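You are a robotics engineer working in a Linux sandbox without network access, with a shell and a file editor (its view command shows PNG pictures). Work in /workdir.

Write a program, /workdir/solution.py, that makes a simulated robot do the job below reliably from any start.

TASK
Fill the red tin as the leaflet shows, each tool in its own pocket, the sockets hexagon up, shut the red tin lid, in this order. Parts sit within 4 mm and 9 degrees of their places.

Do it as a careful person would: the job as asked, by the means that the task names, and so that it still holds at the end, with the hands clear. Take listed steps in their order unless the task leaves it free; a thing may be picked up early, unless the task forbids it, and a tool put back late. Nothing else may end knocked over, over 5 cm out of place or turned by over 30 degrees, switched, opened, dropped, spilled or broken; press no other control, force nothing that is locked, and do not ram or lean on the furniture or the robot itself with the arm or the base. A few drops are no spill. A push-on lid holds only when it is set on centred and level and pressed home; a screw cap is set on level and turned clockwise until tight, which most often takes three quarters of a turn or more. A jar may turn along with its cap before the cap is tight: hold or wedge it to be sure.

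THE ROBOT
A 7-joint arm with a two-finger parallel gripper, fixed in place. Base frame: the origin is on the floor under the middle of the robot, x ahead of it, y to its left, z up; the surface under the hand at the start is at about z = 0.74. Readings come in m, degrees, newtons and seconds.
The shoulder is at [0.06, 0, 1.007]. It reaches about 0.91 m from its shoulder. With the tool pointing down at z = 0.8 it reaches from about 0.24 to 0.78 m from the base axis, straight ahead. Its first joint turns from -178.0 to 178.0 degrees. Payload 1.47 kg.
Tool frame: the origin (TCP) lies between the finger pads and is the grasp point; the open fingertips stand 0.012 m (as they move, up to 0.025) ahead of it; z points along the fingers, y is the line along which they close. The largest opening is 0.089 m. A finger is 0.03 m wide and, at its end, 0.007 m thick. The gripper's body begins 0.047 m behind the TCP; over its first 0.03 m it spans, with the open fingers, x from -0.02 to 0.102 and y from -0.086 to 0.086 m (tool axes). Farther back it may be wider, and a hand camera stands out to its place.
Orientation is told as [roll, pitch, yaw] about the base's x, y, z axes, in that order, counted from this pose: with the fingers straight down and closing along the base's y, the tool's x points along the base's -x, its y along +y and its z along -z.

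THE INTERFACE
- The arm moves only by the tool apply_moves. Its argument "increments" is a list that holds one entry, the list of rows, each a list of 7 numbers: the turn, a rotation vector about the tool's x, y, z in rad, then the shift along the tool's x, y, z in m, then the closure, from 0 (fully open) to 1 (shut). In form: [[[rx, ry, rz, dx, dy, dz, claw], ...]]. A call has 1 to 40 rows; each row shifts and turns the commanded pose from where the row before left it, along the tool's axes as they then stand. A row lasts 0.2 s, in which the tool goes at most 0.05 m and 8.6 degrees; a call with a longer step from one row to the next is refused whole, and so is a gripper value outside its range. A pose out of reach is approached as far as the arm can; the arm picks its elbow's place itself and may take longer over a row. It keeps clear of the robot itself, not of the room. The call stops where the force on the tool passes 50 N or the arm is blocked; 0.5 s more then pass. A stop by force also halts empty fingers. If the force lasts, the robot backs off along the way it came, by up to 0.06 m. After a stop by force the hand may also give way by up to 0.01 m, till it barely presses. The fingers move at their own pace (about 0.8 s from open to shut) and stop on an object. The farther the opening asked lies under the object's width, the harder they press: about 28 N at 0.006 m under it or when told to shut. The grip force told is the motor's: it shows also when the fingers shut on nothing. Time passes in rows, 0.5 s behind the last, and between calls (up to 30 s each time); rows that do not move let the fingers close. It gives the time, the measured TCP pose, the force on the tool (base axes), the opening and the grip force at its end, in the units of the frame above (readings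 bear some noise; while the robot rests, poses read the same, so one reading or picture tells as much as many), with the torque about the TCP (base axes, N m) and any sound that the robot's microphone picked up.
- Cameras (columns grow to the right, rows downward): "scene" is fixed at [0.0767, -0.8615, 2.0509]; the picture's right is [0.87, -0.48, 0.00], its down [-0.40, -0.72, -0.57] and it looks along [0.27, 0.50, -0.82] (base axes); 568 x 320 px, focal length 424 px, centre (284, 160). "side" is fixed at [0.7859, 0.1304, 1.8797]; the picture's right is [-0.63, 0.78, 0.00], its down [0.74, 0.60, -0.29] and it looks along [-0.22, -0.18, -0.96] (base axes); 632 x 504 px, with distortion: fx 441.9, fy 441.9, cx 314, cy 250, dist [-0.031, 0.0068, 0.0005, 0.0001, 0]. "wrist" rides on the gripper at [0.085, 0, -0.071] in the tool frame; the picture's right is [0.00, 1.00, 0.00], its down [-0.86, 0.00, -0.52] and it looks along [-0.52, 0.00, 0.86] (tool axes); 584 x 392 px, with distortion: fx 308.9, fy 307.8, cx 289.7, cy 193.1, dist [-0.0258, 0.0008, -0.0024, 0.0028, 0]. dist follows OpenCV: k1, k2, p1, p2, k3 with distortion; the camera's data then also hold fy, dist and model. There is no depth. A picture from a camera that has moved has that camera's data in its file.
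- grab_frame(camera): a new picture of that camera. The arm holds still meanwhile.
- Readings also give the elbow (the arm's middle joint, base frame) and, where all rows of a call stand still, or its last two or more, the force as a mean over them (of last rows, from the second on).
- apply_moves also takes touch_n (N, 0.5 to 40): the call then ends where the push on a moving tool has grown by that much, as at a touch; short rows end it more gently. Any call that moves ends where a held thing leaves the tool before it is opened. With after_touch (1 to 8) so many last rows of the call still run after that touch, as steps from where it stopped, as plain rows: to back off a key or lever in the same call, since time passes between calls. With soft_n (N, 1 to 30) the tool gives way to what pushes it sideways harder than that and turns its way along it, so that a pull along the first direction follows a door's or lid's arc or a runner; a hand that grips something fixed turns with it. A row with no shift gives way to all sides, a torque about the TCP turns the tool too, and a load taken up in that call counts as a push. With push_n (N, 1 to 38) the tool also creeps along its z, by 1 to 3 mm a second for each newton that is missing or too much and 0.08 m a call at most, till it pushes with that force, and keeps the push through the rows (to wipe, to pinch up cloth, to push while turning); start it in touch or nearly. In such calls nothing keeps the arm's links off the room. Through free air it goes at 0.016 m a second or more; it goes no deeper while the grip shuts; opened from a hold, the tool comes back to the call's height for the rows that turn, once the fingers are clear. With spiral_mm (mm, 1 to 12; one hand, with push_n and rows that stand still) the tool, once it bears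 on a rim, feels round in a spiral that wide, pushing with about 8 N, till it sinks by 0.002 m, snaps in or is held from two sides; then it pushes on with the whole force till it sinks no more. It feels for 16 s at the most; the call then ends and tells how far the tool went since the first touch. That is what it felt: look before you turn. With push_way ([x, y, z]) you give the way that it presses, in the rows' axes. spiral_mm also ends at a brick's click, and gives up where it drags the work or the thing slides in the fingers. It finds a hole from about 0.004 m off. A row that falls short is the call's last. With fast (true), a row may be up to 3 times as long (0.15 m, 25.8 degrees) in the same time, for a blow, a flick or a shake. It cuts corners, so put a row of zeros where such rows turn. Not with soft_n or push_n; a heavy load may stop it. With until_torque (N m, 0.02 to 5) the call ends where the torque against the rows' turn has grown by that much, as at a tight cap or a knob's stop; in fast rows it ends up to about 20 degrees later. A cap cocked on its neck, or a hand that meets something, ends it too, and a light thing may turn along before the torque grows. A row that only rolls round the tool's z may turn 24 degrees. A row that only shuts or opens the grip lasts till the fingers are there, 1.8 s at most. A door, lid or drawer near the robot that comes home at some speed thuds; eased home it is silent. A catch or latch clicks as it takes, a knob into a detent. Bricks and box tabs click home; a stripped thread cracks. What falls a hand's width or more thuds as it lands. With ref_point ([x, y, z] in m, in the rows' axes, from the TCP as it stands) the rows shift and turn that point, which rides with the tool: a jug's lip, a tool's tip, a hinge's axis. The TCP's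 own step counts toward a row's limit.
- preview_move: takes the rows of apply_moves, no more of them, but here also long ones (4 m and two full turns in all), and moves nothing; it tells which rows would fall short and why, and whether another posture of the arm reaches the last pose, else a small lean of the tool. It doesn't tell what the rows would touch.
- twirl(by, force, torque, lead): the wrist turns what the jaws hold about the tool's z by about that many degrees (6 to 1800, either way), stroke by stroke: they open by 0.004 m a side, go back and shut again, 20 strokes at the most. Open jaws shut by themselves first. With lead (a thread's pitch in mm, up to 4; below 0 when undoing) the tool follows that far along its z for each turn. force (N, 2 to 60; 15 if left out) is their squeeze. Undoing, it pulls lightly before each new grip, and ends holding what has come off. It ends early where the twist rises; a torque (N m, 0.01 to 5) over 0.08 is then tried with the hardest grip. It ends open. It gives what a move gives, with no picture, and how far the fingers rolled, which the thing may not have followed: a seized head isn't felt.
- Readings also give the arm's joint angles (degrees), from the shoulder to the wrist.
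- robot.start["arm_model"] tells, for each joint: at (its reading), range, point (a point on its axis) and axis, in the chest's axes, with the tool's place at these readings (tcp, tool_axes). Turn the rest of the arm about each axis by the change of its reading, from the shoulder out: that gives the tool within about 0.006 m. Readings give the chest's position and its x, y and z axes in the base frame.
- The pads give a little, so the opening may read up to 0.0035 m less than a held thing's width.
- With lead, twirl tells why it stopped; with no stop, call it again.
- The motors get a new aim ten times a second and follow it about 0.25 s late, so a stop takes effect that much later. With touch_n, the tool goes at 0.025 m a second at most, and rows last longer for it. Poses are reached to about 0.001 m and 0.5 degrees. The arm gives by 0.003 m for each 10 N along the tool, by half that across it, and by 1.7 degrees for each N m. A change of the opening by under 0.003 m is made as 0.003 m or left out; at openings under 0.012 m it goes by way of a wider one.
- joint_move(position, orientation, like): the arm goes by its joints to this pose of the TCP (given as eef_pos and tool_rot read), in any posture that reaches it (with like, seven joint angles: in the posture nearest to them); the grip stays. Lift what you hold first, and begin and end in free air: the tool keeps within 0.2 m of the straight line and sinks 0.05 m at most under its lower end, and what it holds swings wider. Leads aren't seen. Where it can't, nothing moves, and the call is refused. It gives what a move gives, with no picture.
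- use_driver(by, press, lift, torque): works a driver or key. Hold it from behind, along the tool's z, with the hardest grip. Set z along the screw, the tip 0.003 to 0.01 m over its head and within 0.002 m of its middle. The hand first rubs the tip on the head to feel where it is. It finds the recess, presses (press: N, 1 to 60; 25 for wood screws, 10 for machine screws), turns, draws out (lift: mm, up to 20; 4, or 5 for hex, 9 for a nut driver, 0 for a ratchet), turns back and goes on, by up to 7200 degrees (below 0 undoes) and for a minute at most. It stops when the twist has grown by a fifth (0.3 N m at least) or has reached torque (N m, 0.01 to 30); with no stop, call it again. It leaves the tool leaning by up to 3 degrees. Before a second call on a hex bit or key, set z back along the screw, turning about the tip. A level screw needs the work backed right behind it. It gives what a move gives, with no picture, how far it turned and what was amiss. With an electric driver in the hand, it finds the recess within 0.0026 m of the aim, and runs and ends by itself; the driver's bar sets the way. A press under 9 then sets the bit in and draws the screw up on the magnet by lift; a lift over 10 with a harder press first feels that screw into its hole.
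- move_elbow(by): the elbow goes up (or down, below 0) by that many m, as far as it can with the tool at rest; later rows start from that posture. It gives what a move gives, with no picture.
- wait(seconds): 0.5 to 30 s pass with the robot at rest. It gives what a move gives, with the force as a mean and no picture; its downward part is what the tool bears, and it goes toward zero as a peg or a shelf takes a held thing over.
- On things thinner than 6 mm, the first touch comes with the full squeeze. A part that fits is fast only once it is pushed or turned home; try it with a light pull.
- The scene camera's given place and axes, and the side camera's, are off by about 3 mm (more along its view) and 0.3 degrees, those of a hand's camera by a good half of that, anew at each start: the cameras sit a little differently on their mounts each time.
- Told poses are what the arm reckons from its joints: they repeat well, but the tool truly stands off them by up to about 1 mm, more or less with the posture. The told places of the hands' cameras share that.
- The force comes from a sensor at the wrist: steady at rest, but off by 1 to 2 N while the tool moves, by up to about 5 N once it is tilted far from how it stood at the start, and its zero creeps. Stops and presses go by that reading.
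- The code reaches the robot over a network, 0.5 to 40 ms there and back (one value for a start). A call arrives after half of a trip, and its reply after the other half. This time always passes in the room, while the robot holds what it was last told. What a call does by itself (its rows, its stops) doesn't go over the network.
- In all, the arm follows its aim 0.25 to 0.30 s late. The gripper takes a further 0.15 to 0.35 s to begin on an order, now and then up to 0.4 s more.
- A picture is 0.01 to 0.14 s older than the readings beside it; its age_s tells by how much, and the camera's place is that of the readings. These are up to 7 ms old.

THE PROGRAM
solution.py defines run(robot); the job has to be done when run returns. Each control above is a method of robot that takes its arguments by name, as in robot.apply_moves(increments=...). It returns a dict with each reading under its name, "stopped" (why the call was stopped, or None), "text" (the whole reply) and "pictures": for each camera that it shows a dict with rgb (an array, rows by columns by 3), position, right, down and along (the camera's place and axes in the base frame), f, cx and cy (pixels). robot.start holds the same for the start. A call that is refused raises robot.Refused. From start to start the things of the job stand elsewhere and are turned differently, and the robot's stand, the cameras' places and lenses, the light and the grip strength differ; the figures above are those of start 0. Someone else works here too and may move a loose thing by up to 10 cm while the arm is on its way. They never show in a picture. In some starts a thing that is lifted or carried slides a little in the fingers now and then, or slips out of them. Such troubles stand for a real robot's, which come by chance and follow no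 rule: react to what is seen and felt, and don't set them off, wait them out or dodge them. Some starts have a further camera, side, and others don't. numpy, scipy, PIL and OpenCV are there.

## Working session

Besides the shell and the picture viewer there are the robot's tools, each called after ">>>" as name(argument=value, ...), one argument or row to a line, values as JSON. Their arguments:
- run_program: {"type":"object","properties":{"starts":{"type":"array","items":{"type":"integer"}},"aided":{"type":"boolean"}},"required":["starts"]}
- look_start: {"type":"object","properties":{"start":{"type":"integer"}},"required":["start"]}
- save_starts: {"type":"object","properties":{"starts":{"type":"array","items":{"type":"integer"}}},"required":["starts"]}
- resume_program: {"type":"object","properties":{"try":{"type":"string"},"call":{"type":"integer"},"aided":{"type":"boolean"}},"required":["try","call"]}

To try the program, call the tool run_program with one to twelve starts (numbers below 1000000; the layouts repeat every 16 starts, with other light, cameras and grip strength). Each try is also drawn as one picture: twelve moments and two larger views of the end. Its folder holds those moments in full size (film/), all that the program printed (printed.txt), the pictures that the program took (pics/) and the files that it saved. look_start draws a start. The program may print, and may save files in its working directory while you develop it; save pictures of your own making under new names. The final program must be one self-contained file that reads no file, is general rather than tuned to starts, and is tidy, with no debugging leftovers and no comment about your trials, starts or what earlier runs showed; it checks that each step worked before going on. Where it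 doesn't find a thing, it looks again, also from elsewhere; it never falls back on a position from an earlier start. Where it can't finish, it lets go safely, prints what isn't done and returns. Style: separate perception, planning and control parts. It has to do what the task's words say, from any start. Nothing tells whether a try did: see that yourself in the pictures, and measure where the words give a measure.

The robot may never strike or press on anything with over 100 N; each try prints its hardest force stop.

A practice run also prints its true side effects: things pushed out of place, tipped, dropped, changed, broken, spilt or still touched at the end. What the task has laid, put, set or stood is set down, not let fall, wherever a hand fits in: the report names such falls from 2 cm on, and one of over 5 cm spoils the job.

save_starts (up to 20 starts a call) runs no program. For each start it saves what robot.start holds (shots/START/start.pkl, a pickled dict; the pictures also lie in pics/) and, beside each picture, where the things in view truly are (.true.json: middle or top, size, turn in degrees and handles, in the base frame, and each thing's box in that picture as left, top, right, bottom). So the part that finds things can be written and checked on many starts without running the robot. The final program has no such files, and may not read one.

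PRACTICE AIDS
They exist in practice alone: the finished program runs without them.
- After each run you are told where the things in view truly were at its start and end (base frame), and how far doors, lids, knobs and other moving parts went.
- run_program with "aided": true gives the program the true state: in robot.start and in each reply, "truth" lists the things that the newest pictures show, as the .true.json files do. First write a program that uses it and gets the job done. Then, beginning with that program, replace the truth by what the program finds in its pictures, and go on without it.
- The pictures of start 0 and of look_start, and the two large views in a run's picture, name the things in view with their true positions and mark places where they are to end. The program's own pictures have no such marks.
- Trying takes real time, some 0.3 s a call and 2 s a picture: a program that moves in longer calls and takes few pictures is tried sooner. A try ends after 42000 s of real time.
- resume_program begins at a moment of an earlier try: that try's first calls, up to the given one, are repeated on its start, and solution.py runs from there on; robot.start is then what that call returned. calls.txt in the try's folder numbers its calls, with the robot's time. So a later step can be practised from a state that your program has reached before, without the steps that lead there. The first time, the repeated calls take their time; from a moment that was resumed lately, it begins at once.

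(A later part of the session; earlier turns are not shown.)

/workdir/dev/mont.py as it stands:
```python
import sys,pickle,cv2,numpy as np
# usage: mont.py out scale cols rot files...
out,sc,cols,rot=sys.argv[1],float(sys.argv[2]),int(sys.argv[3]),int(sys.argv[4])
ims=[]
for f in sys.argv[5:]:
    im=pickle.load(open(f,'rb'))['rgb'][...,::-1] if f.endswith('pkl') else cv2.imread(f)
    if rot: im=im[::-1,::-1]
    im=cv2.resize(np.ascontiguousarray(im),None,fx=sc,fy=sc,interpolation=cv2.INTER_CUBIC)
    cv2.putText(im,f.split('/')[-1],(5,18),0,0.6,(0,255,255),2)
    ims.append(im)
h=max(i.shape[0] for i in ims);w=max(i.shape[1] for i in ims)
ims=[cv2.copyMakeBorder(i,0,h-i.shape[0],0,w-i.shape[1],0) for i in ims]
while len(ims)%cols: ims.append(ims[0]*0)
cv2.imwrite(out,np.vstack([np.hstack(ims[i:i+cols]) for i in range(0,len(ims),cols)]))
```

>>> resume_program(
  try="006_start0",
  call=19,
  aided=true,
)

```text
start 0: the program ran to its end; ended at 51 s after 23 calls; force stops 0; side effects: none; picture: runs/007_start0/film.png
truly, at the start (base frame, m): twenty-two millimetre chrome socket middle [0.747, 0.106, 0.767], turned -126.0 degrees; nineteen millimetre chrome socket middle [0.411, -0.107, 0.755], turned -107.0 degrees; seventeen millimetre chrome socket middle [0.51, -0.003, 0.767], turned -30.0 degrees; fifteen millimetre chrome socket middle [0.628, -0.056, 0.767], turned 8.0 degrees; fourteen millimetre chrome socket middle [0.452, 0.172, 0.755], turned -54.0 degrees; thirteen millimetre chrome socket middle [0.519, 0.152, 0.749], turned -180.0 degrees; twelve millimetre chrome socket middle [0.659, 0.023, 0.767], turned -32.0 degrees; eleven millimetre chrome socket middle [0.726, -0.052, 0.767], turned -166.0 degrees; ten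 millimetre chrome socket middle [0.474, 0.043, 0.767], turned -7.0 degrees; red cross bit middle [0.692, -0.017, 0.769], turned -90.0 degrees; yellow hex bit middle [0.692, 0.103, 0.769], turned -90.0 degrees; green star bit middle [0.692, 0.013, 0.769], turned -90.0 degrees; blue flat bit middle [0.692, -0.047, 0.769], turned -90.0 degrees; orange square bit middle [0.692, 0.043, 0.769], turned -90.0 degrees; white triangle bit middle [0.692, 0.073, 0.769], turned -90.0 degrees; large knurled ratchet middle [0.581, -0.432, 0.771], turned 0.0 degrees
truly, at the end (base frame, m): twenty-two millimetre chrome socket middle [0.747, 0.106, 0.767], turned -126.0 degrees; nineteen millimetre chrome socket middle [0.411, -0.107, 0.755], turned -107.0 degrees; seventeen millimetre chrome socket middle [0.51, -0.003, 0.767], turned -30.0 degrees; fifteen millimetre chrome socket middle [0.628, -0.056, 0.767], turned 8.0 degrees; fourteen millimetre chrome socket middle [0.452, 0.172, 0.755], turned -54.0 degrees; thirteen millimetre chrome socket middle [0.519, 0.152, 0.749], turned -180.0 degrees; twelve millimetre chrome socket middle [0.659, 0.023, 0.767], turned -32.0 degrees; eleven millimetre chrome socket middle [0.726, -0.052, 0.767], turned -166.0 degrees; ten millimetre chrome socket middle [0.474, 0.043, 0.767], turned -7.0 degrees; large knurled ratchet middle [0.581, -0.432, 0.771], turned 0.0 degrees; small knurled ratchet middle [0.569, -0.484, 0.772], turned 0.0 degrees; long chrome extension middle [0.427, -0.466, 0.747], turned -89.0 degrees; short chrome extension middle [0.495, -0.6, 0.756], turned 54.0 degrees; red tin lid middle [0.552, -0.232, 0.791], turned to -0.0 degrees (shut 0.0, open 130.0); red tin middle [0.553, -0.232, 0.762], turned -90.0 degrees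; grey work board middle [0.617, -0.232, 0.752], turned -90.0 degrees
truly, parts that move: red tin lid turns from 0 (shut) to 130 (open) degrees: -0 at the start, -0 to -0 on the way, -0 at the end
0.2, 0.6] w 0.0 22.4 t 41.4 q [-30, 18, 3, 119, -1, 42, -26] {'stopped in row 13': "the force on the tool changed by as much as was asked; the commanded pose now lies on the row's line, as far along as the tool got"}
time: 41.4
eef_pos: [0.5114, -0.2307, 0.8205]
tool_rot: [-0.2, 0.2, 179.9]
contact_force: [-0.1, 0.2, 0.6]
wrist_torque: [-0.01, -0.02, 0.01]
gripper_width: 0.0
grip_force: 22.4
joint angles: [-30.0, 18.5, 2.9, 119.2, -0.9, 42.2, -26.5]
elbow: [0.1851, -0.0688, 1.268]
joints allow a turn about the tool's z of: [240.0, -190.0]
chest position: [-0.0001, 0.0, 1.007]
chest axes: [[1.0, 0.0, 0.0], [0.0, 1.0, 0.0], [0.0, 0.0, 1.0]]
stopped in row 13: the force on the tool changed by as much as was asked; the commanded pose now lies on the row's line, as far along as the tool got
wait err [0.1 0.  0.1] [-0.  -0.1  0.1] p [0.5115, -0.2307, 0.8206] None F [-0.2, -0.2, 0.3] w 0.0 21.7 t 42.4 q [-30, 18, 3, 119, -1, 42, -26] {'mean force': [-0.23, -0.02, 0.45]}
go err [ 1.1  1.  12.6] [ 0.3 -0.2 -0.1] p [0.5116, -0.231, 0.8206] stopped in row 6: the force on the tool changed by as much as was asked; the commanded pose now lies on the row's line, as far along as the tool got F [-0.6, -0.3, 1.2] w 0.0 22.6 t 44.0 q [-30, 19, 3, 119, -1, 42, -26] {'stopped in row 6': "the force on the tool changed by as much as was asked; the commanded pose now lies on the row's line, as far along as the tool got"}
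time: 44.0
eef_pos: [0.5116, -0.231, 0.8206]
tool_rot: [-0.3, 0.2, 179.9]
contact_force: [-0.6, -0.3, 1.2]
wrist_torque: [-0.02, 0.02, 0.0]
gripper_width: 0.0
grip_force: 22.6
joint angles: [-29.9, 18.6, 2.8, 119.1, -0.9, 42.4, -26.5]
elbow: [0.1851, -0.0688, 1.268]
joints allow a turn about the tool's z of: [240.0, -190.0]
chest position: [-0.0001, 0.0, 1.007]
chest axes: [[1.0, 0.0, 0.0], [0.0, 1.0, 0.0], [0.0, 0.0, 1.0]]
stopped in row 6: the force on the tool changed by as much as was asked; the commanded pose now lies on the row's line, as far along as the tool got
wait err [ 0.1  0.2 -0.1] [-0.1  0.   0.1] p [0.5117, -0.2308, 0.8205] None F [0.0, -0.3, 0.3] w 0.0 21.9 t 45.0 q [-30, 19, 3, 119, -1, 42, -26] {'mean force': [-0.2, -0.2, 0.53]}
go err [ 0.1  0.6 -0.4] [-0.4  0.4  0.1] p [0.5117, -0.2304, 0.8702] None F [0.0, -0.1, -0.3] w 0.0 21.6 t 46.0 q [-30, 14, 3, 117, -1, 50, -26] 
go err [0.6 0.2 0.3] [-0.4  0.5  0.1] p [0.4206, -0.2318, 0.8603] None F [0.0, -0.1, -0.5] w 0.0888 0.0 t 51.1 q [-21, 1, -11, 135, 0, 44, 128] 
TRUTH [('red tin lid', -0.0)]
```

```bash
cd /workdir; R=$(ls -d runs/* | tail -1); python3 dev/mont.py view/a.png 0.9 3 0 $R/a*.pkl
```

```text
(no output)
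```

View /workdir/view/a.png

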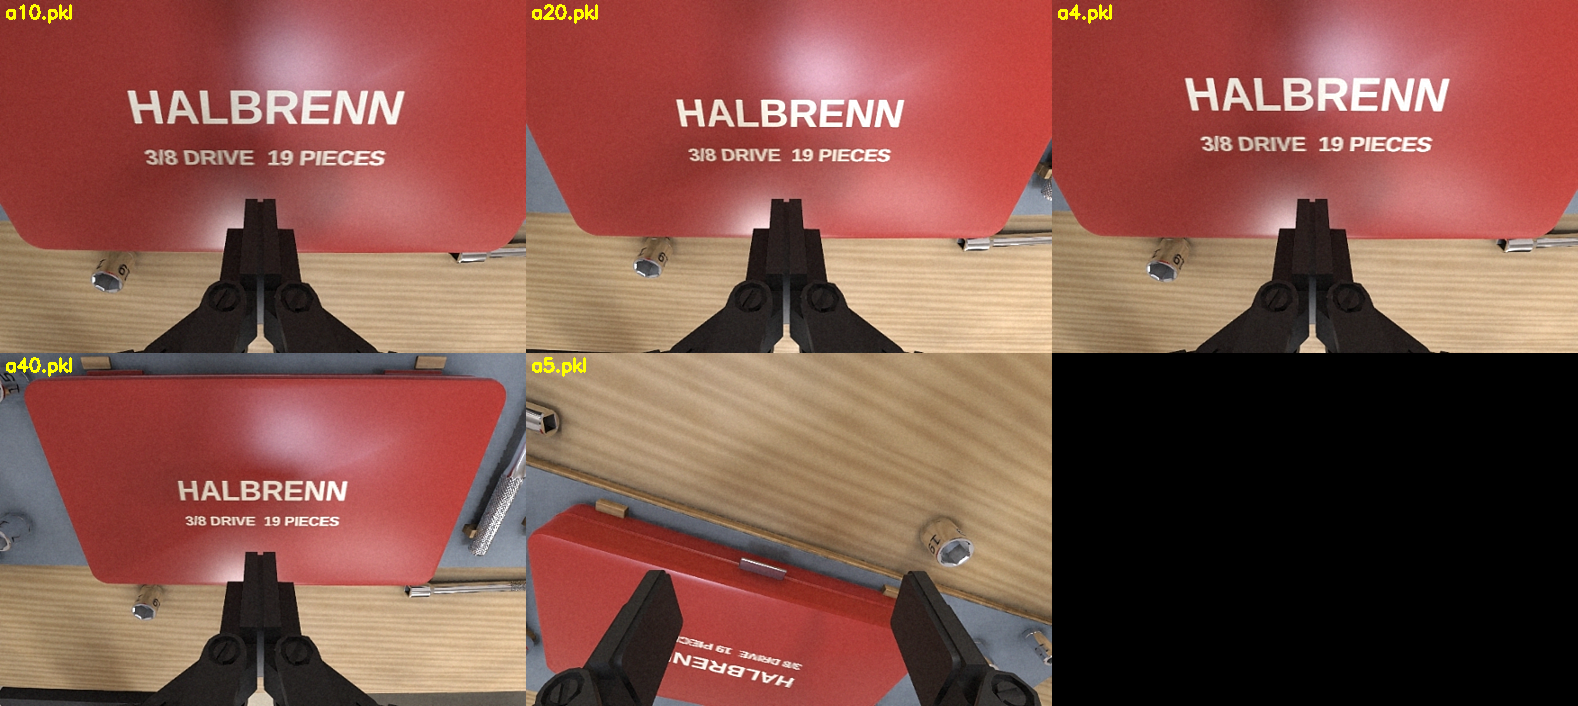

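```bash
cd /workdir; ls; ls dev runs; cat dev/base.py; cat dev/cam.py; cat dev/ba.py
```

```text
dev
pics
runs
shots
solution.py
start0
view
dev:
ba.py
base.py
cam.py
fing.py
he0.npy
log.sh
meas.py
mont.py
ortho.npy
show.py

runs:
002_start0
003_start0
004_start0
005_start0
006_start0
007_start0
import numpy as np, pickle, time
from scipy.spatial.transform import Rotation as Rot
R0=np.diag([-1.,1.,-1.])
def ori(roll=0,pitch=0,yaw=0): return Rot.from_euler('xyz',[roll,pitch,yaw],degrees=True).as_matrix()@R0
def rpy(R): return Rot.from_matrix(R@R0).as_euler('xyz',degrees=True)
class Kin:
    def __init__(s,start):
        m=start['arm_model']; s.q0=np.array(m['at']); s.pt=np.array(m['point'])+start['chest position']; s.ax=np.array(m['axis']); s.ax/=np.linalg.norm(s.ax,axis=1)[:,None]
        s.tcp=np.array(m['tcp'])+start['chest position']; s.Rt=np.array(m['tool_axes']).T; s.lim=np.array(m['range'])
    def fk(s,q):
        R=np.eye(3);t=np.zeros(3);P=[];A=[]
        for a,p,r in zip(s.ax,s.pt,Rot.from_rotvec(s.ax*np.radians(q-s.q0)[:,None]).as_matrix()):
            P.append(R@p+t);A.append(R@a); t=t+R@(p-r@p); R=R@r
        return R@s.tcp+t,R@s.Rt,np.array(P),np.array(A)
    def ik(s,p,R,yaw):
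        az=np.degrees(np.arctan2(p[1],p[0]-0.06)); q=np.array([az,20,0,90,0,70,(180+az-yaw+180)%360-180.])
        for i in range(60):
            t,Rq,P,A=s.fk(q); e=np.r_[p-t,0.3*Rot.from_matrix(R@Rq.T).as_rotvec()]
            if np.linalg.norm(e)<2e-4: return q
            J=np.vstack([np.cross(A,t-P).T,0.3*A.T]); J[:,2]=0
            d=np.degrees(J.T@np.linalg.solve(J@J.T+1e-4*np.eye(6),e)); q=np.clip(q+d*min(1,20/np.abs(d).max()),*s.lim.T)
        return None
class Arm:
    def __init__(s,robot):
        s.r=robot; s.last=robot.start; s.claw=0.; s.sync(); s.k=Kin(robot.start) if 'arm_model' in robot.start else None; s.v=True
    def sync(s): s.cp=s.p; s.cR=s.R
    @property
    def p(s): return np.array(s.last['eef_pos'],float)
    @property
    def R(s): return ori(*s.last['tool_rot'])
    def rows(s,p,R,step=0.04,ang=7.):
        p0=s.cp; Ra=s.cR
        rv=Rot.from_matrix(Ra.T@R).as_rotvec()
        n=int(max(1,np.ceil(np.linalg.norm(p-p0)/step),np.ceil(np.degrees(np.linalg.norm(rv))/ang)))
        out=[];Rc=Ra
        for i in range(n):
            out.append([*(rv/n),*(Rc.T@((p-p0)/n)),s.claw])
            Rc=Rc@Rot.from_rotvec(rv/n).as_matrix()
        return [[float(v) for v in r] for r in out]
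    def rep(s,tag):
        l=s.last
        if s.v: print(tag,'err',np.round((s.p-s.cp)*1e3,1),np.round(np.degrees(Rot.from_matrix(s.R@s.cR.T).as_rotvec()),1),'p',l['eef_pos'],l['stopped'],'F',l['contact_force'],'w',l['gripper_width'],l['grip_force'],'t',l['time'],'q',np.round(l['joint angles']).astype(int).tolist(),{k:v for k,v in l.items() if k not in ('stopped','text','time','eef_pos','tool_rot','contact_force','wrist_torque','gripper_width','grip_force','joint angles','elbow','chest position','chest axes','truth','pictures','arm_model') and not k.startswith('joints allow')} or '')
    def go(s,p,R=None,claw=None,step=0.04,pad=0,**kw):
        if claw is not None: s.claw=float(claw)
        R=s.cR if R is None else R; p=np.array(p,float)
        rows=s.rows(p,R,step)+[[0,0,0,0,0,0,s.claw]]*pad
        while rows:
            s.last=s.r.apply_moves(increments=[rows[:40]],**kw); rows=rows[40:]
            if s.last['stopped']: break
        s.cp=p;s.cR=R
        s.rep('go')
        if s.last['stopped'] or np.linalg.norm(s.p-p)>0.004: s.sync()
        return s.last
    def jm(s,p,pitch,yaw):
        p=np.array(p,float);R=ori(0,pitch,yaw); q=s.k.ik(p,R,yaw)
        s.last=s.r.joint_move(position=p.tolist(),orientation=rpy(R).tolist(),like=q.tolist()); s.cp=p;s.cR=R; s.rep('jm')
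    def wait(s,t=0.5): s.last=s.r.wait(seconds=t); s.rep('wait')
    def snap(s,name,cam='wrist'):
        d=s.r.grab_frame(camera=cam)
        pic=dict(d['pictures'][cam]); pic['eef_pos']=s.last['eef_pos']; pic['tool_rot']=s.last['tool_rot']; pic['truth']=d.get('truth'); pic['width']=s.last['gripper_width']
        pickle.dump(pic,open(f'{name}.pkl','wb'))
        return d
import numpy as np, cv2, pickle, glob
from scipy.spatial.transform import Rotation as Rot
class View:
    def __init__(s,pic,he=np.zeros(6)):
        s.pic=pic; s.rgb=pic['rgb']; R=np.array([pic['right'],pic['down'],pic['along']],float).T
        u,_,vt=np.linalg.svd(R); R=u@vt
        s.R=R@Rot.from_rotvec(he[3:]).as_matrix(); s.p=np.array(pic['position'],float)+R@he[:3]
        s.fx=pic['f']; s.fy=pic.get('fy',s.fx); s.cx=pic['cx']; s.cy=pic['cy']; s.d=np.array(pic.get('dist',np.zeros(5)),float)
    def proj(s,P):
        c=(np.asarray(P)-s.p)@s.R; x=c[...,0]/c[...,2]; y=c[...,1]/c[...,2]; r2=x*x+y*y; k1,k2,p1,p2,k3=s.d
        g=1+r2*(k1+r2*(k2+r2*k3))
        return np.stack([s.cx+s.fx*(x*g+2*p1*x*y+p2*(r2+2*x*x)), s.cy+s.fy*(y*g+p1*(r2+2*y*y)+2*p2*x*y)],-1)
    def ray(s,uv):
        K=np.array([[s.fx,0,s.cx],[0,s.fy,s.cy],[0,0,1]]); n=cv2.undistortPoints(np.asarray(uv,float).reshape(-1,1,2),K,s.d).reshape(-1,2)
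        return np.c_[n,np.ones(len(n))]@s.R.T
    def onz(s,uv,z):
        r=s.ray(uv); return s.p+r*((z-s.p[2])/r[:,2])[:,None]
    def rect(s,x0,x1,y0,y1,z,res):
        # rows: x decreasing, cols: y decreasing
        X,Y=np.meshgrid(np.arange(x1,x0,-res),np.arange(y1,y0,-res),indexing='ij')
        uv=s.proj(np.stack([X,Y,X*0+z],-1)).astype(np.float32)
        return cv2.remap(s.rgb,uv[...,0],uv[...,1],cv2.INTER_CUBIC),X,Y
def load(f,he=np.zeros(6)): return View(pickle.load(open(f,'rb')),he)
import sys; sys.path.insert(0,'dev')
from cam import *
from scipy.optimize import least_squares
fs=sorted(glob.glob('runs/003_start0/c*.pkl'))
pics=[pickle.load(open(f,'rb')) for f in fs]
F=np.array([[0.04,y] for y in (.1206,.0822,.0476,.0145,-.0161,-.0456,-.0737,-.1008,-.1276)]+[[x,y] for x in (.018,-.014) for y in (-.0785,-.1025,-.1265)])+[0.555,-0.232]
he=np.zeros(6); z=0.771
def measure(v,P,ring):
    a=np.arange(-0.0105,0.0106,0.00025); X,Y=np.meshgrid(a,a,indexing='ij')
    uv=v.proj(P+np.stack([X,Y,0*X],-1)).astype(np.float32)
    if uv.min()<0 or uv[...,0].max()>583 or uv[...,1].max()>391: return None
    c=v.proj(P)
    if c[1]>225 and abs(c[0]-290)>100: return None
    g=cv2.remap(v.rgb.max(2).astype(np.float32),uv[...,0],uv[...,1],cv2.INTER_LINEAR)
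    m=(np.hypot(X,Y)<0.0105) if ring else ((abs(X)<0.0062)&(abs(Y)<0.009))
    lo=np.percentile(g[m],25); hi=np.percentile(g[m],97)
    if hi<lo+40: return None
    w=np.clip((g-lo)/(hi-lo)-0.15,0,0.7)*m
    return v.proj(P+[(w*X).sum()/w.sum(),(w*Y).sum()/w.sum(),0])
for it in range(4):
    obs=[]
    for i,p in enumerate(pics):
        v=View(p,he)
        for j,f in enumerate(F):
            o=measure(v,np.r_[f,z],j>=9)
            if o is not None: obs.append((i,j,*o))
    obs=np.array(obs)
    def res(x):
        out=[]
        for i,p in enumerate(pics):
            o=obs[obs[:,0]==i]; v=View(p,x[:6]); P=np.c_[x[7:].reshape(-1,2)[o[:,1].astype(int)],np.full(len(o),x[6])]
            out.append((v.proj(P)-o[:,2:]).ravel())
        return np.concatenate(out)
    r=least_squares(res,np.r_[he,z,F.ravel()],x_scale=1e-3,loss='soft_l1',f_scale=0.5)
    he=r.x[:6]; z=r.x[6]; F=r.x[7:].reshape(-1,2)
    print(len(obs),'rms',np.sqrt(np.mean(r.fun**2)),'he',np.round(he[:3]*1e3,2),np.round(np.degrees(he[3:]),2),z)
print(np.round((F-[0.555,-0.232])*1e3,2))
e=r.fun.reshape(-1,2)
for i in range(len(pics)): print(i,(obs[:,0]==i).sum(),np.round(e[obs[:,0]==i].mean(0),2),np.round(e[obs[:,0]==i].std(0),2))
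np.save('dev/he0.npy',he)
# averaged orthophoto
acc=0;wt=0
for i in (0,1,2,3,5,6,11,12):
    v=View(pics[i],he); im,X,Y=v.rect(0.465,0.645,-0.387,-0.077,z,0.0002); uv=v.proj(np.stack([X,Y,0*X+z],-1))
    m=(uv[...,0]>0)&(uv[...,0]<583)&(uv[...,1]>0)&(uv[...,1]<391)&~((uv[...,1]>235)&(abs(uv[...,0]-290)>105))
    acc=acc+im*m[...,None].astype(float); wt=wt+m
im=(acc/np.maximum(wt,1)[...,None]); np.save('dev/ortho.npy',im)
im=np.clip((im-15)*3,0,255).astype(np.uint8)[...,::-1].copy()
for k in range(-15,16):
    c=int(round((0.155-k*0.01)/2e-4)); cv2.line(im,(c,0),(c,12),(0,255,255)); cv2.putText(im,str(k*10),(c-14,26),0,0.4,(0,255,255))
for k in range(-8,9):
    c=int(round((0.09-k*0.01)/2e-4)); cv2.line(im,(0,c),(12,c),(0,255,255)); cv2.putText(im,str(k*10),(14,c+4),0,0.4,(0,255,255))
cv2.imwrite('view/a.png',im)
```

```bash
cd /workdir; cat solution.py | tail -80; cat runs/007*/printed.txt | cut -c1-260 | head -60
```

```text
import numpy as np, pickle, time
from scipy.spatial.transform import Rotation as Rot
R0=np.diag([-1.,1.,-1.])
def ori(roll=0,pitch=0,yaw=0): return Rot.from_euler('xyz',[roll,pitch,yaw],degrees=True).as_matrix()@R0
def rpy(R): return Rot.from_matrix(R@R0).as_euler('xyz',degrees=True)
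class Kin:
    def __init__(s,start):
        m=start['arm_model']; s.q0=np.array(m['at']); s.pt=np.array(m['point'])+start['chest position']; s.ax=np.array(m['axis']); s.ax/=np.linalg.norm(s.ax,axis=1)[:,None]
        s.tcp=np.array(m['tcp'])+start['chest position']; s.Rt=np.array(m['tool_axes']).T; s.lim=np.array(m['range'])
    def fk(s,q):
        R=np.eye(3);t=np.zeros(3);P=[];A=[]
        for a,p,r in zip(s.ax,s.pt,Rot.from_rotvec(s.ax*np.radians(q-s.q0)[:,None]).as_matrix()):
            P.append(R@p+t);A.append(R@a); t=t+R@(p-r@p); R=R@r
        return R@s.tcp+t,R@s.Rt,np.array(P),np.array(A)
    def ik(s,p,R,yaw):
        az=np.degrees(np.arctan2(p[1],p[0]-0.06)); q=np.array([az,20,0,90,0,70,(180+az-yaw+180)%360-180.])
        for i in range(60):
            t,Rq,P,A=s.fk(q); e=np.r_[p-t,0.3*Rot.from_matrix(R@Rq.T).as_rotvec()]
            if np.linalg.norm(e)<2e-4: return q
            J=np.vstack([np.cross(A,t-P).T,0.3*A.T]); J[:,2]=0
            d=np.degrees(J.T@np.linalg.solve(J@J.T+1e-4*np.eye(6),e)); q=np.clip(q+d*min(1,20/np.abs(d).max()),*s.lim.T)
        return None
class Arm:
    def __init__(s,robot):
        s.r=robot; s.last=robot.start; s.claw=0.; s.sync(); s.k=Kin(robot.start) if 'arm_model' in robot.start else None; s.v=True
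    def sync(s): s.cp=s.p; s.cR=s.R
    @property
    def p(s): return np.array(s.last['eef_pos'],float)
    @property
    def R(s): return ori(*s.last['tool_rot'])
    def rows(s,p,R,step=0.04,ang=7.):
        p0=s.cp; Ra=s.cR
        rv=Rot.from_matrix(Ra.T@R).as_rotvec()
        n=int(max(1,np.ceil(np.linalg.norm(p-p0)/step),np.ceil(np.degrees(np.linalg.norm(rv))/ang)))
        out=[];Rc=Ra
        for i in range(n):
            out.append([*(rv/n),*(Rc.T@((p-p0)/n)),s.claw])
            Rc=Rc@Rot.from_rotvec(rv/n).as_matrix()
        return [[float(v) for v in r] for r in out]
    def rep(s,tag):
        l=s.last
        if s.v: print(tag,'err',np.round((s.p-s.cp)*1e3,1),np.round(np.degrees(Rot.from_matrix(s.R@s.cR.T).as_rotvec()),1),'p',l['eef_pos'],l['stopped'],'F',l['contact_force'],'w',l['gripper_width'],l['grip_force'],'t',l['time'],'q',np.round(l['joint angles']).astype(int).tolist(),{k:v for k,v in l.items() if k not in ('stopped','text','time','eef_pos','tool_rot','contact_force','wrist_torque','gripper_width','grip_force','joint angles','elbow','chest position','chest axes','truth','pictures','arm_model') and not k.startswith('joints allow')} or '')
    def go(s,p,R=None,claw=None,step=0.04,pad=0,**kw):
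        if claw is not None: s.claw=float(claw)
        R=s.cR if R is None else R; p=np.array(p,float)
        rows=s.rows(p,R,step)+[[0,0,0,0,0,0,s.claw]]*pad
        while rows:
            s.last=s.r.apply_moves(increments=[rows[:40]],**kw); rows=rows[40:]
            if s.last['stopped']: break
        s.cp=p;s.cR=R
        s.rep('go')
        if s.last['stopped'] or np.linalg.norm(s.p-p)>0.004: s.sync()
        return s.last
    def jm(s,p,pitch,yaw):
        p=np.array(p,float);R=ori(0,pitch,yaw); q=s.k.ik(p,R,yaw)
        s.last=s.r.joint_move(position=p.tolist(),orientation=rpy(R).tolist(),like=q.tolist()); s.cp=p;s.cR=R; s.rep('jm')
    def wait(s,t=0.5): s.last=s.r.wait(seconds=t); s.rep('wait')
    def snap(s,name,cam='wrist'):
        d=s.r.grab_frame(camera=cam)
        pic=dict(d['pictures'][cam]); pic['eef_pos']=s.last['eef_pos']; pic['tool_rot']=s.last['tool_rot']; pic['truth']=d.get('truth'); pic['width']=s.last['gripper_width']
        pickle.dump(pic,open(f'{name}.pkl','wb'))
        return d
def run(robot):
    print(list(robot.start))
    a=Arm(robot)
    def tr(t,key): print('TRUTH',[(x['name'][:12],x.get('now')) for x in t if key in x['name']])
    H=np.array([0.636,-0.232,0.772])
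    def pt(deg,r,h):
        t=np.radians(deg); return H+r*np.array([-np.cos(t),0,np.sin(t)])+h*np.array([np.sin(t),0,np.cos(t)])
    R=ori(0,0,180)
    def pose(deg,gap=0): return pt(deg,0.14,0.021+gap)-R@[-0.0145,0,0.025],R
    a.go(pose(70,0.01)[0]+[0,0,0.06],R,claw=1); a.go(*pose(70,0.01),step=0.02)
    for deg in (70,65,60,50,40,30,20,10,5):
        a.go(*pose(deg),step=0.008); print(deg,a.last['text'][:80] if 'sound' in a.last['text'] else '')
        if deg in (40,20,10): tr(a.snap(f'a{deg}')['truth'],'lid')
    a.go(a.cp+[0,0,0.02]); tr(a.snap('a4')['truth'],'lid')
    a.go(*pose(0,-0.006),step=0.003,touch_n=5); print(a.last['text']); a.wait()
    a.go(*pose(0,-0.010),step=0.002,touch_n=15); print(a.last['text']); a.wait()
    a.go(a.cp+[0,0,0.05]); a.go([0.42,-0.232,0.86],ori(0,0,20),claw=0); tr(a.snap('a5')['truth'],'lid')
['stopped', 'text', 'time', 'eef_pos', 'tool_rot', 'contact_force', 'wrist_torque', 'gripper_width', 'grip_force', 'joint angles', 'elbow', "joints allow a turn about the tool's z of", 'chest position', 'chest axes', 'truth', 'pictures', 'arm_model']
go err [0.9 0.3 0.6] [ 0.2 -0.3  0. ] p [0.6326, -0.2317, 0.9998] None F [-0.3, -0.1, 0.1] w 0.0 22.1 t 25.6 q [-26, 30, 5, 72, -2, 79, -21] 
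go err [0.6 0.3 0.5] [ 0.2 -0.2  0. ] p [0.6323, -0.2317, 0.9397] None F [-0.3, -0.3, 0.2] w 0.0 21.7 t 26.9 q [-26, 30, 5, 80, -2, 69, -21] 
go err [0.7 0.9 0.7] [ 0.2 -0.3 -0.1] p [0.6231, -0.2311, 0.9364] None F [0.1, 0.0, 0.3] w 0.0 22.2 t 27.9 q [-26, 28, 5, 84, -2, 68, -21] 
70 
go err [0.8 0.1 0.7] [ 0.2 -0.3  0. ] p [0.6112, -0.2319, 0.9335] None F [0.2, 0.1, 0.0] w 0.0 21.7 t 28.8 q [-27, 26, 5, 88, -2, 66, -22] 
65 
go err [0.9 0.8 0.7] [ 0.2 -0.3 -0.1] p [0.5996, -0.2312, 0.9294] None F [0.2, -0.1, 0.1] w 0.0 22.0 t 29.8 q [-27, 24, 5, 91, -2, 64, -22] 
60 
go err [0.8 0.9 0.4] [ 0.2 -0.3 -0.1] p [0.5774, -0.2311, 0.9181] None F [-0.2, -0.2, 0.1] w 0.0 22.1 t 31.1 q [-28, 21, 4, 98, -1, 61, -23] {'heard': 'click'}
50 
go err [0.4 0.2 0.7] [ 0.2 -0.3 -0.1] p [0.5572, -0.2318, 0.9038] None F [0.1, 0.0, 0.3] w 0.0 22.0 t 32.5 q [-29, 18, 4, 104, -1, 57, -24] 
40 
TRUTH [('red tin lid', -0.0)]
go err [0.7 0.8 0.8] [ 0.2 -0.3 -0.1] p [0.5405, -0.2312, 0.886] None F [0.0, -0.1, 0.1] w 0.0 21.8 t 33.9 q [-29, 17, 4, 110, -1, 54, -25] 
30 
go err [0.9 0.6 0.7] [ 0.2 -0.3  0. ] p [0.527, -0.2314, 0.8653] None F [-0.2, 0.1, 0.2] w 0.0 22.5 t 35.2 q [-30, 16, 4, 114, -1, 50, -26] 
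20 
TRUTH [('red tin lid', -0.0)]
go err [0.6 1.  0.3] [ 0.2 -0.3 -0.1] p [0.5169, -0.231, 0.8423] None F [-0.1, -0.1, 0.2] w 0.0 22.1 t 36.6 q [-30, 17, 3, 117, -1, 46, -26] 
10 
TRUTH [('red tin lid', -0.0)]
go err [0.4 0.8 0.2] [ 0.2 -0.2  0. ] p [0.5133, -0.2312, 0.8303] None F [-0.1, -0.2, 0.1] w 0.0 22.1 t 37.5 q [-30, 18, 3, 118, -1, 44, -26] 
5 
go err [0.6 1.  0.5] [ 0.2 -0.3  0. ] p [0.5135, -0.231, 0.8506] None F [-0.2, 0.0, 0.1] w 0.0 22.4 t 38.3 q [-30, 16, 3, 118, -1, 47, -27] 
TRUTH [('red tin lid', -0.0)]
go err [0.9 1.3 8.5] [ 0.2 -0.2 -0.1] p [0.5114, -0.2307, 0.8205] stopped in row 13: the force on the tool changed by as much as was asked; the commanded pose now lies on the row's line, as far along as the tool got F [-0.1, 0.2, 0.6] w 0.0 22.4 t 41.4 q [-30,
time: 41.4
eef_pos: [0.5114, -0.2307, 0.8205]
tool_rot: [-0.2, 0.2, 179.9]
contact_force: [-0.1, 0.2, 0.6]
wrist_torque: [-0.01, -0.02, 0.01]
gripper_width: 0.0
grip_force: 22.4
joint angles: [-30.0, 18.5, 2.9, 119.2, -0.9, 42.2, -26.5]
elbow: [0.1851, -0.0688, 1.268]
joints allow a turn about the tool's z of: [240.0, -190.0]
chest position: [-0.0001, 0.0, 1.007]
chest axes: [[1.0, 0.0, 0.0], [0.0, 1.0, 0.0], [0.0, 0.0, 1.0]]
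stopped in row 13: the force on the tool changed by as much as was asked; the commanded pose now lies on the row's line, as far along as the tool got
wait err [0.1 0.  0.1] [-0.  -0.1  0.1] p [0.5115, -0.2307, 0.8206] None F [-0.2, -0.2, 0.3] w 0.0 21.7 t 42.4 q [-30, 18, 3, 119, -1, 42, -26] {'mean force': [-0.23, -0.02, 0.45]}
go err [ 1.1  1.  12.6] [ 0.3 -0.2 -0.1] p [0.5116, -0.231, 0.8206] stopped in row 6: the force on the tool changed by as much as was asked; the commanded pose now lies on the row's line, as far along as the tool got F [-0.6, -0.3, 1.2] w 0.0 22.6 t 44.0 q [-3
time: 44.0
eef_pos: [0.5116, -0.231, 0.8206]
tool_rot: [-0.3, 0.2, 179.9]
contact_force: [-0.6, -0.3, 1.2]
wrist_torque: [-0.02, 0.02, 0.0]
gripper_width: 0.0
grip_force: 22.6
joint angles: [-29.9, 18.6, 2.8, 119.1, -0.9, 42.4, -26.5]
elbow: [0.1851, -0.0688, 1.268]
joints allow a turn about the tool's z of: [240.0, -190.0]
chest position: [-0.0001, 0.0, 1.007]
chest axes: [[1.0, 0.0, 0.0], [0.0, 1.0, 0.0], [0.0, 0.0, 1.0]]
stopped in row 6: the force on the tool changed by as much as was asked; the commanded pose now lies on the row's line, as far along as the tool got
wait err [ 0.1  0.2 -0.1] [-0.1  0.   0.1] p [0.5117, -0.2308, 0.8205] None F [0.0, -0.3, 0.3] w 0.0 21.9 t 45.0 q [-30, 19, 3, 119, -1, 42, -26] {'mean force': [-0.2, -0.2, 0.53]}
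go err [ 0.1  0.6 -0.4] [-0.4  0.4  0.1] p [0.5117, -0.2304, 0.8702] None F [0.0, -0.1, -0.3] w 0.0 21.6 t 46.0 q [-30, 14, 3, 117, -1, 50, -26] 
go err [0.6 0.2 0.3] [-0.4  0.5  0.1] p [0.4206, -0.2318, 0.8603] None F [0.0, -0.1, -0.5] w 0.0888 0.0 t 51.1 q [-21, 1, -11, 135, 0, 44, 128] 
TRUTH [('red tin lid', -0.0)]
```

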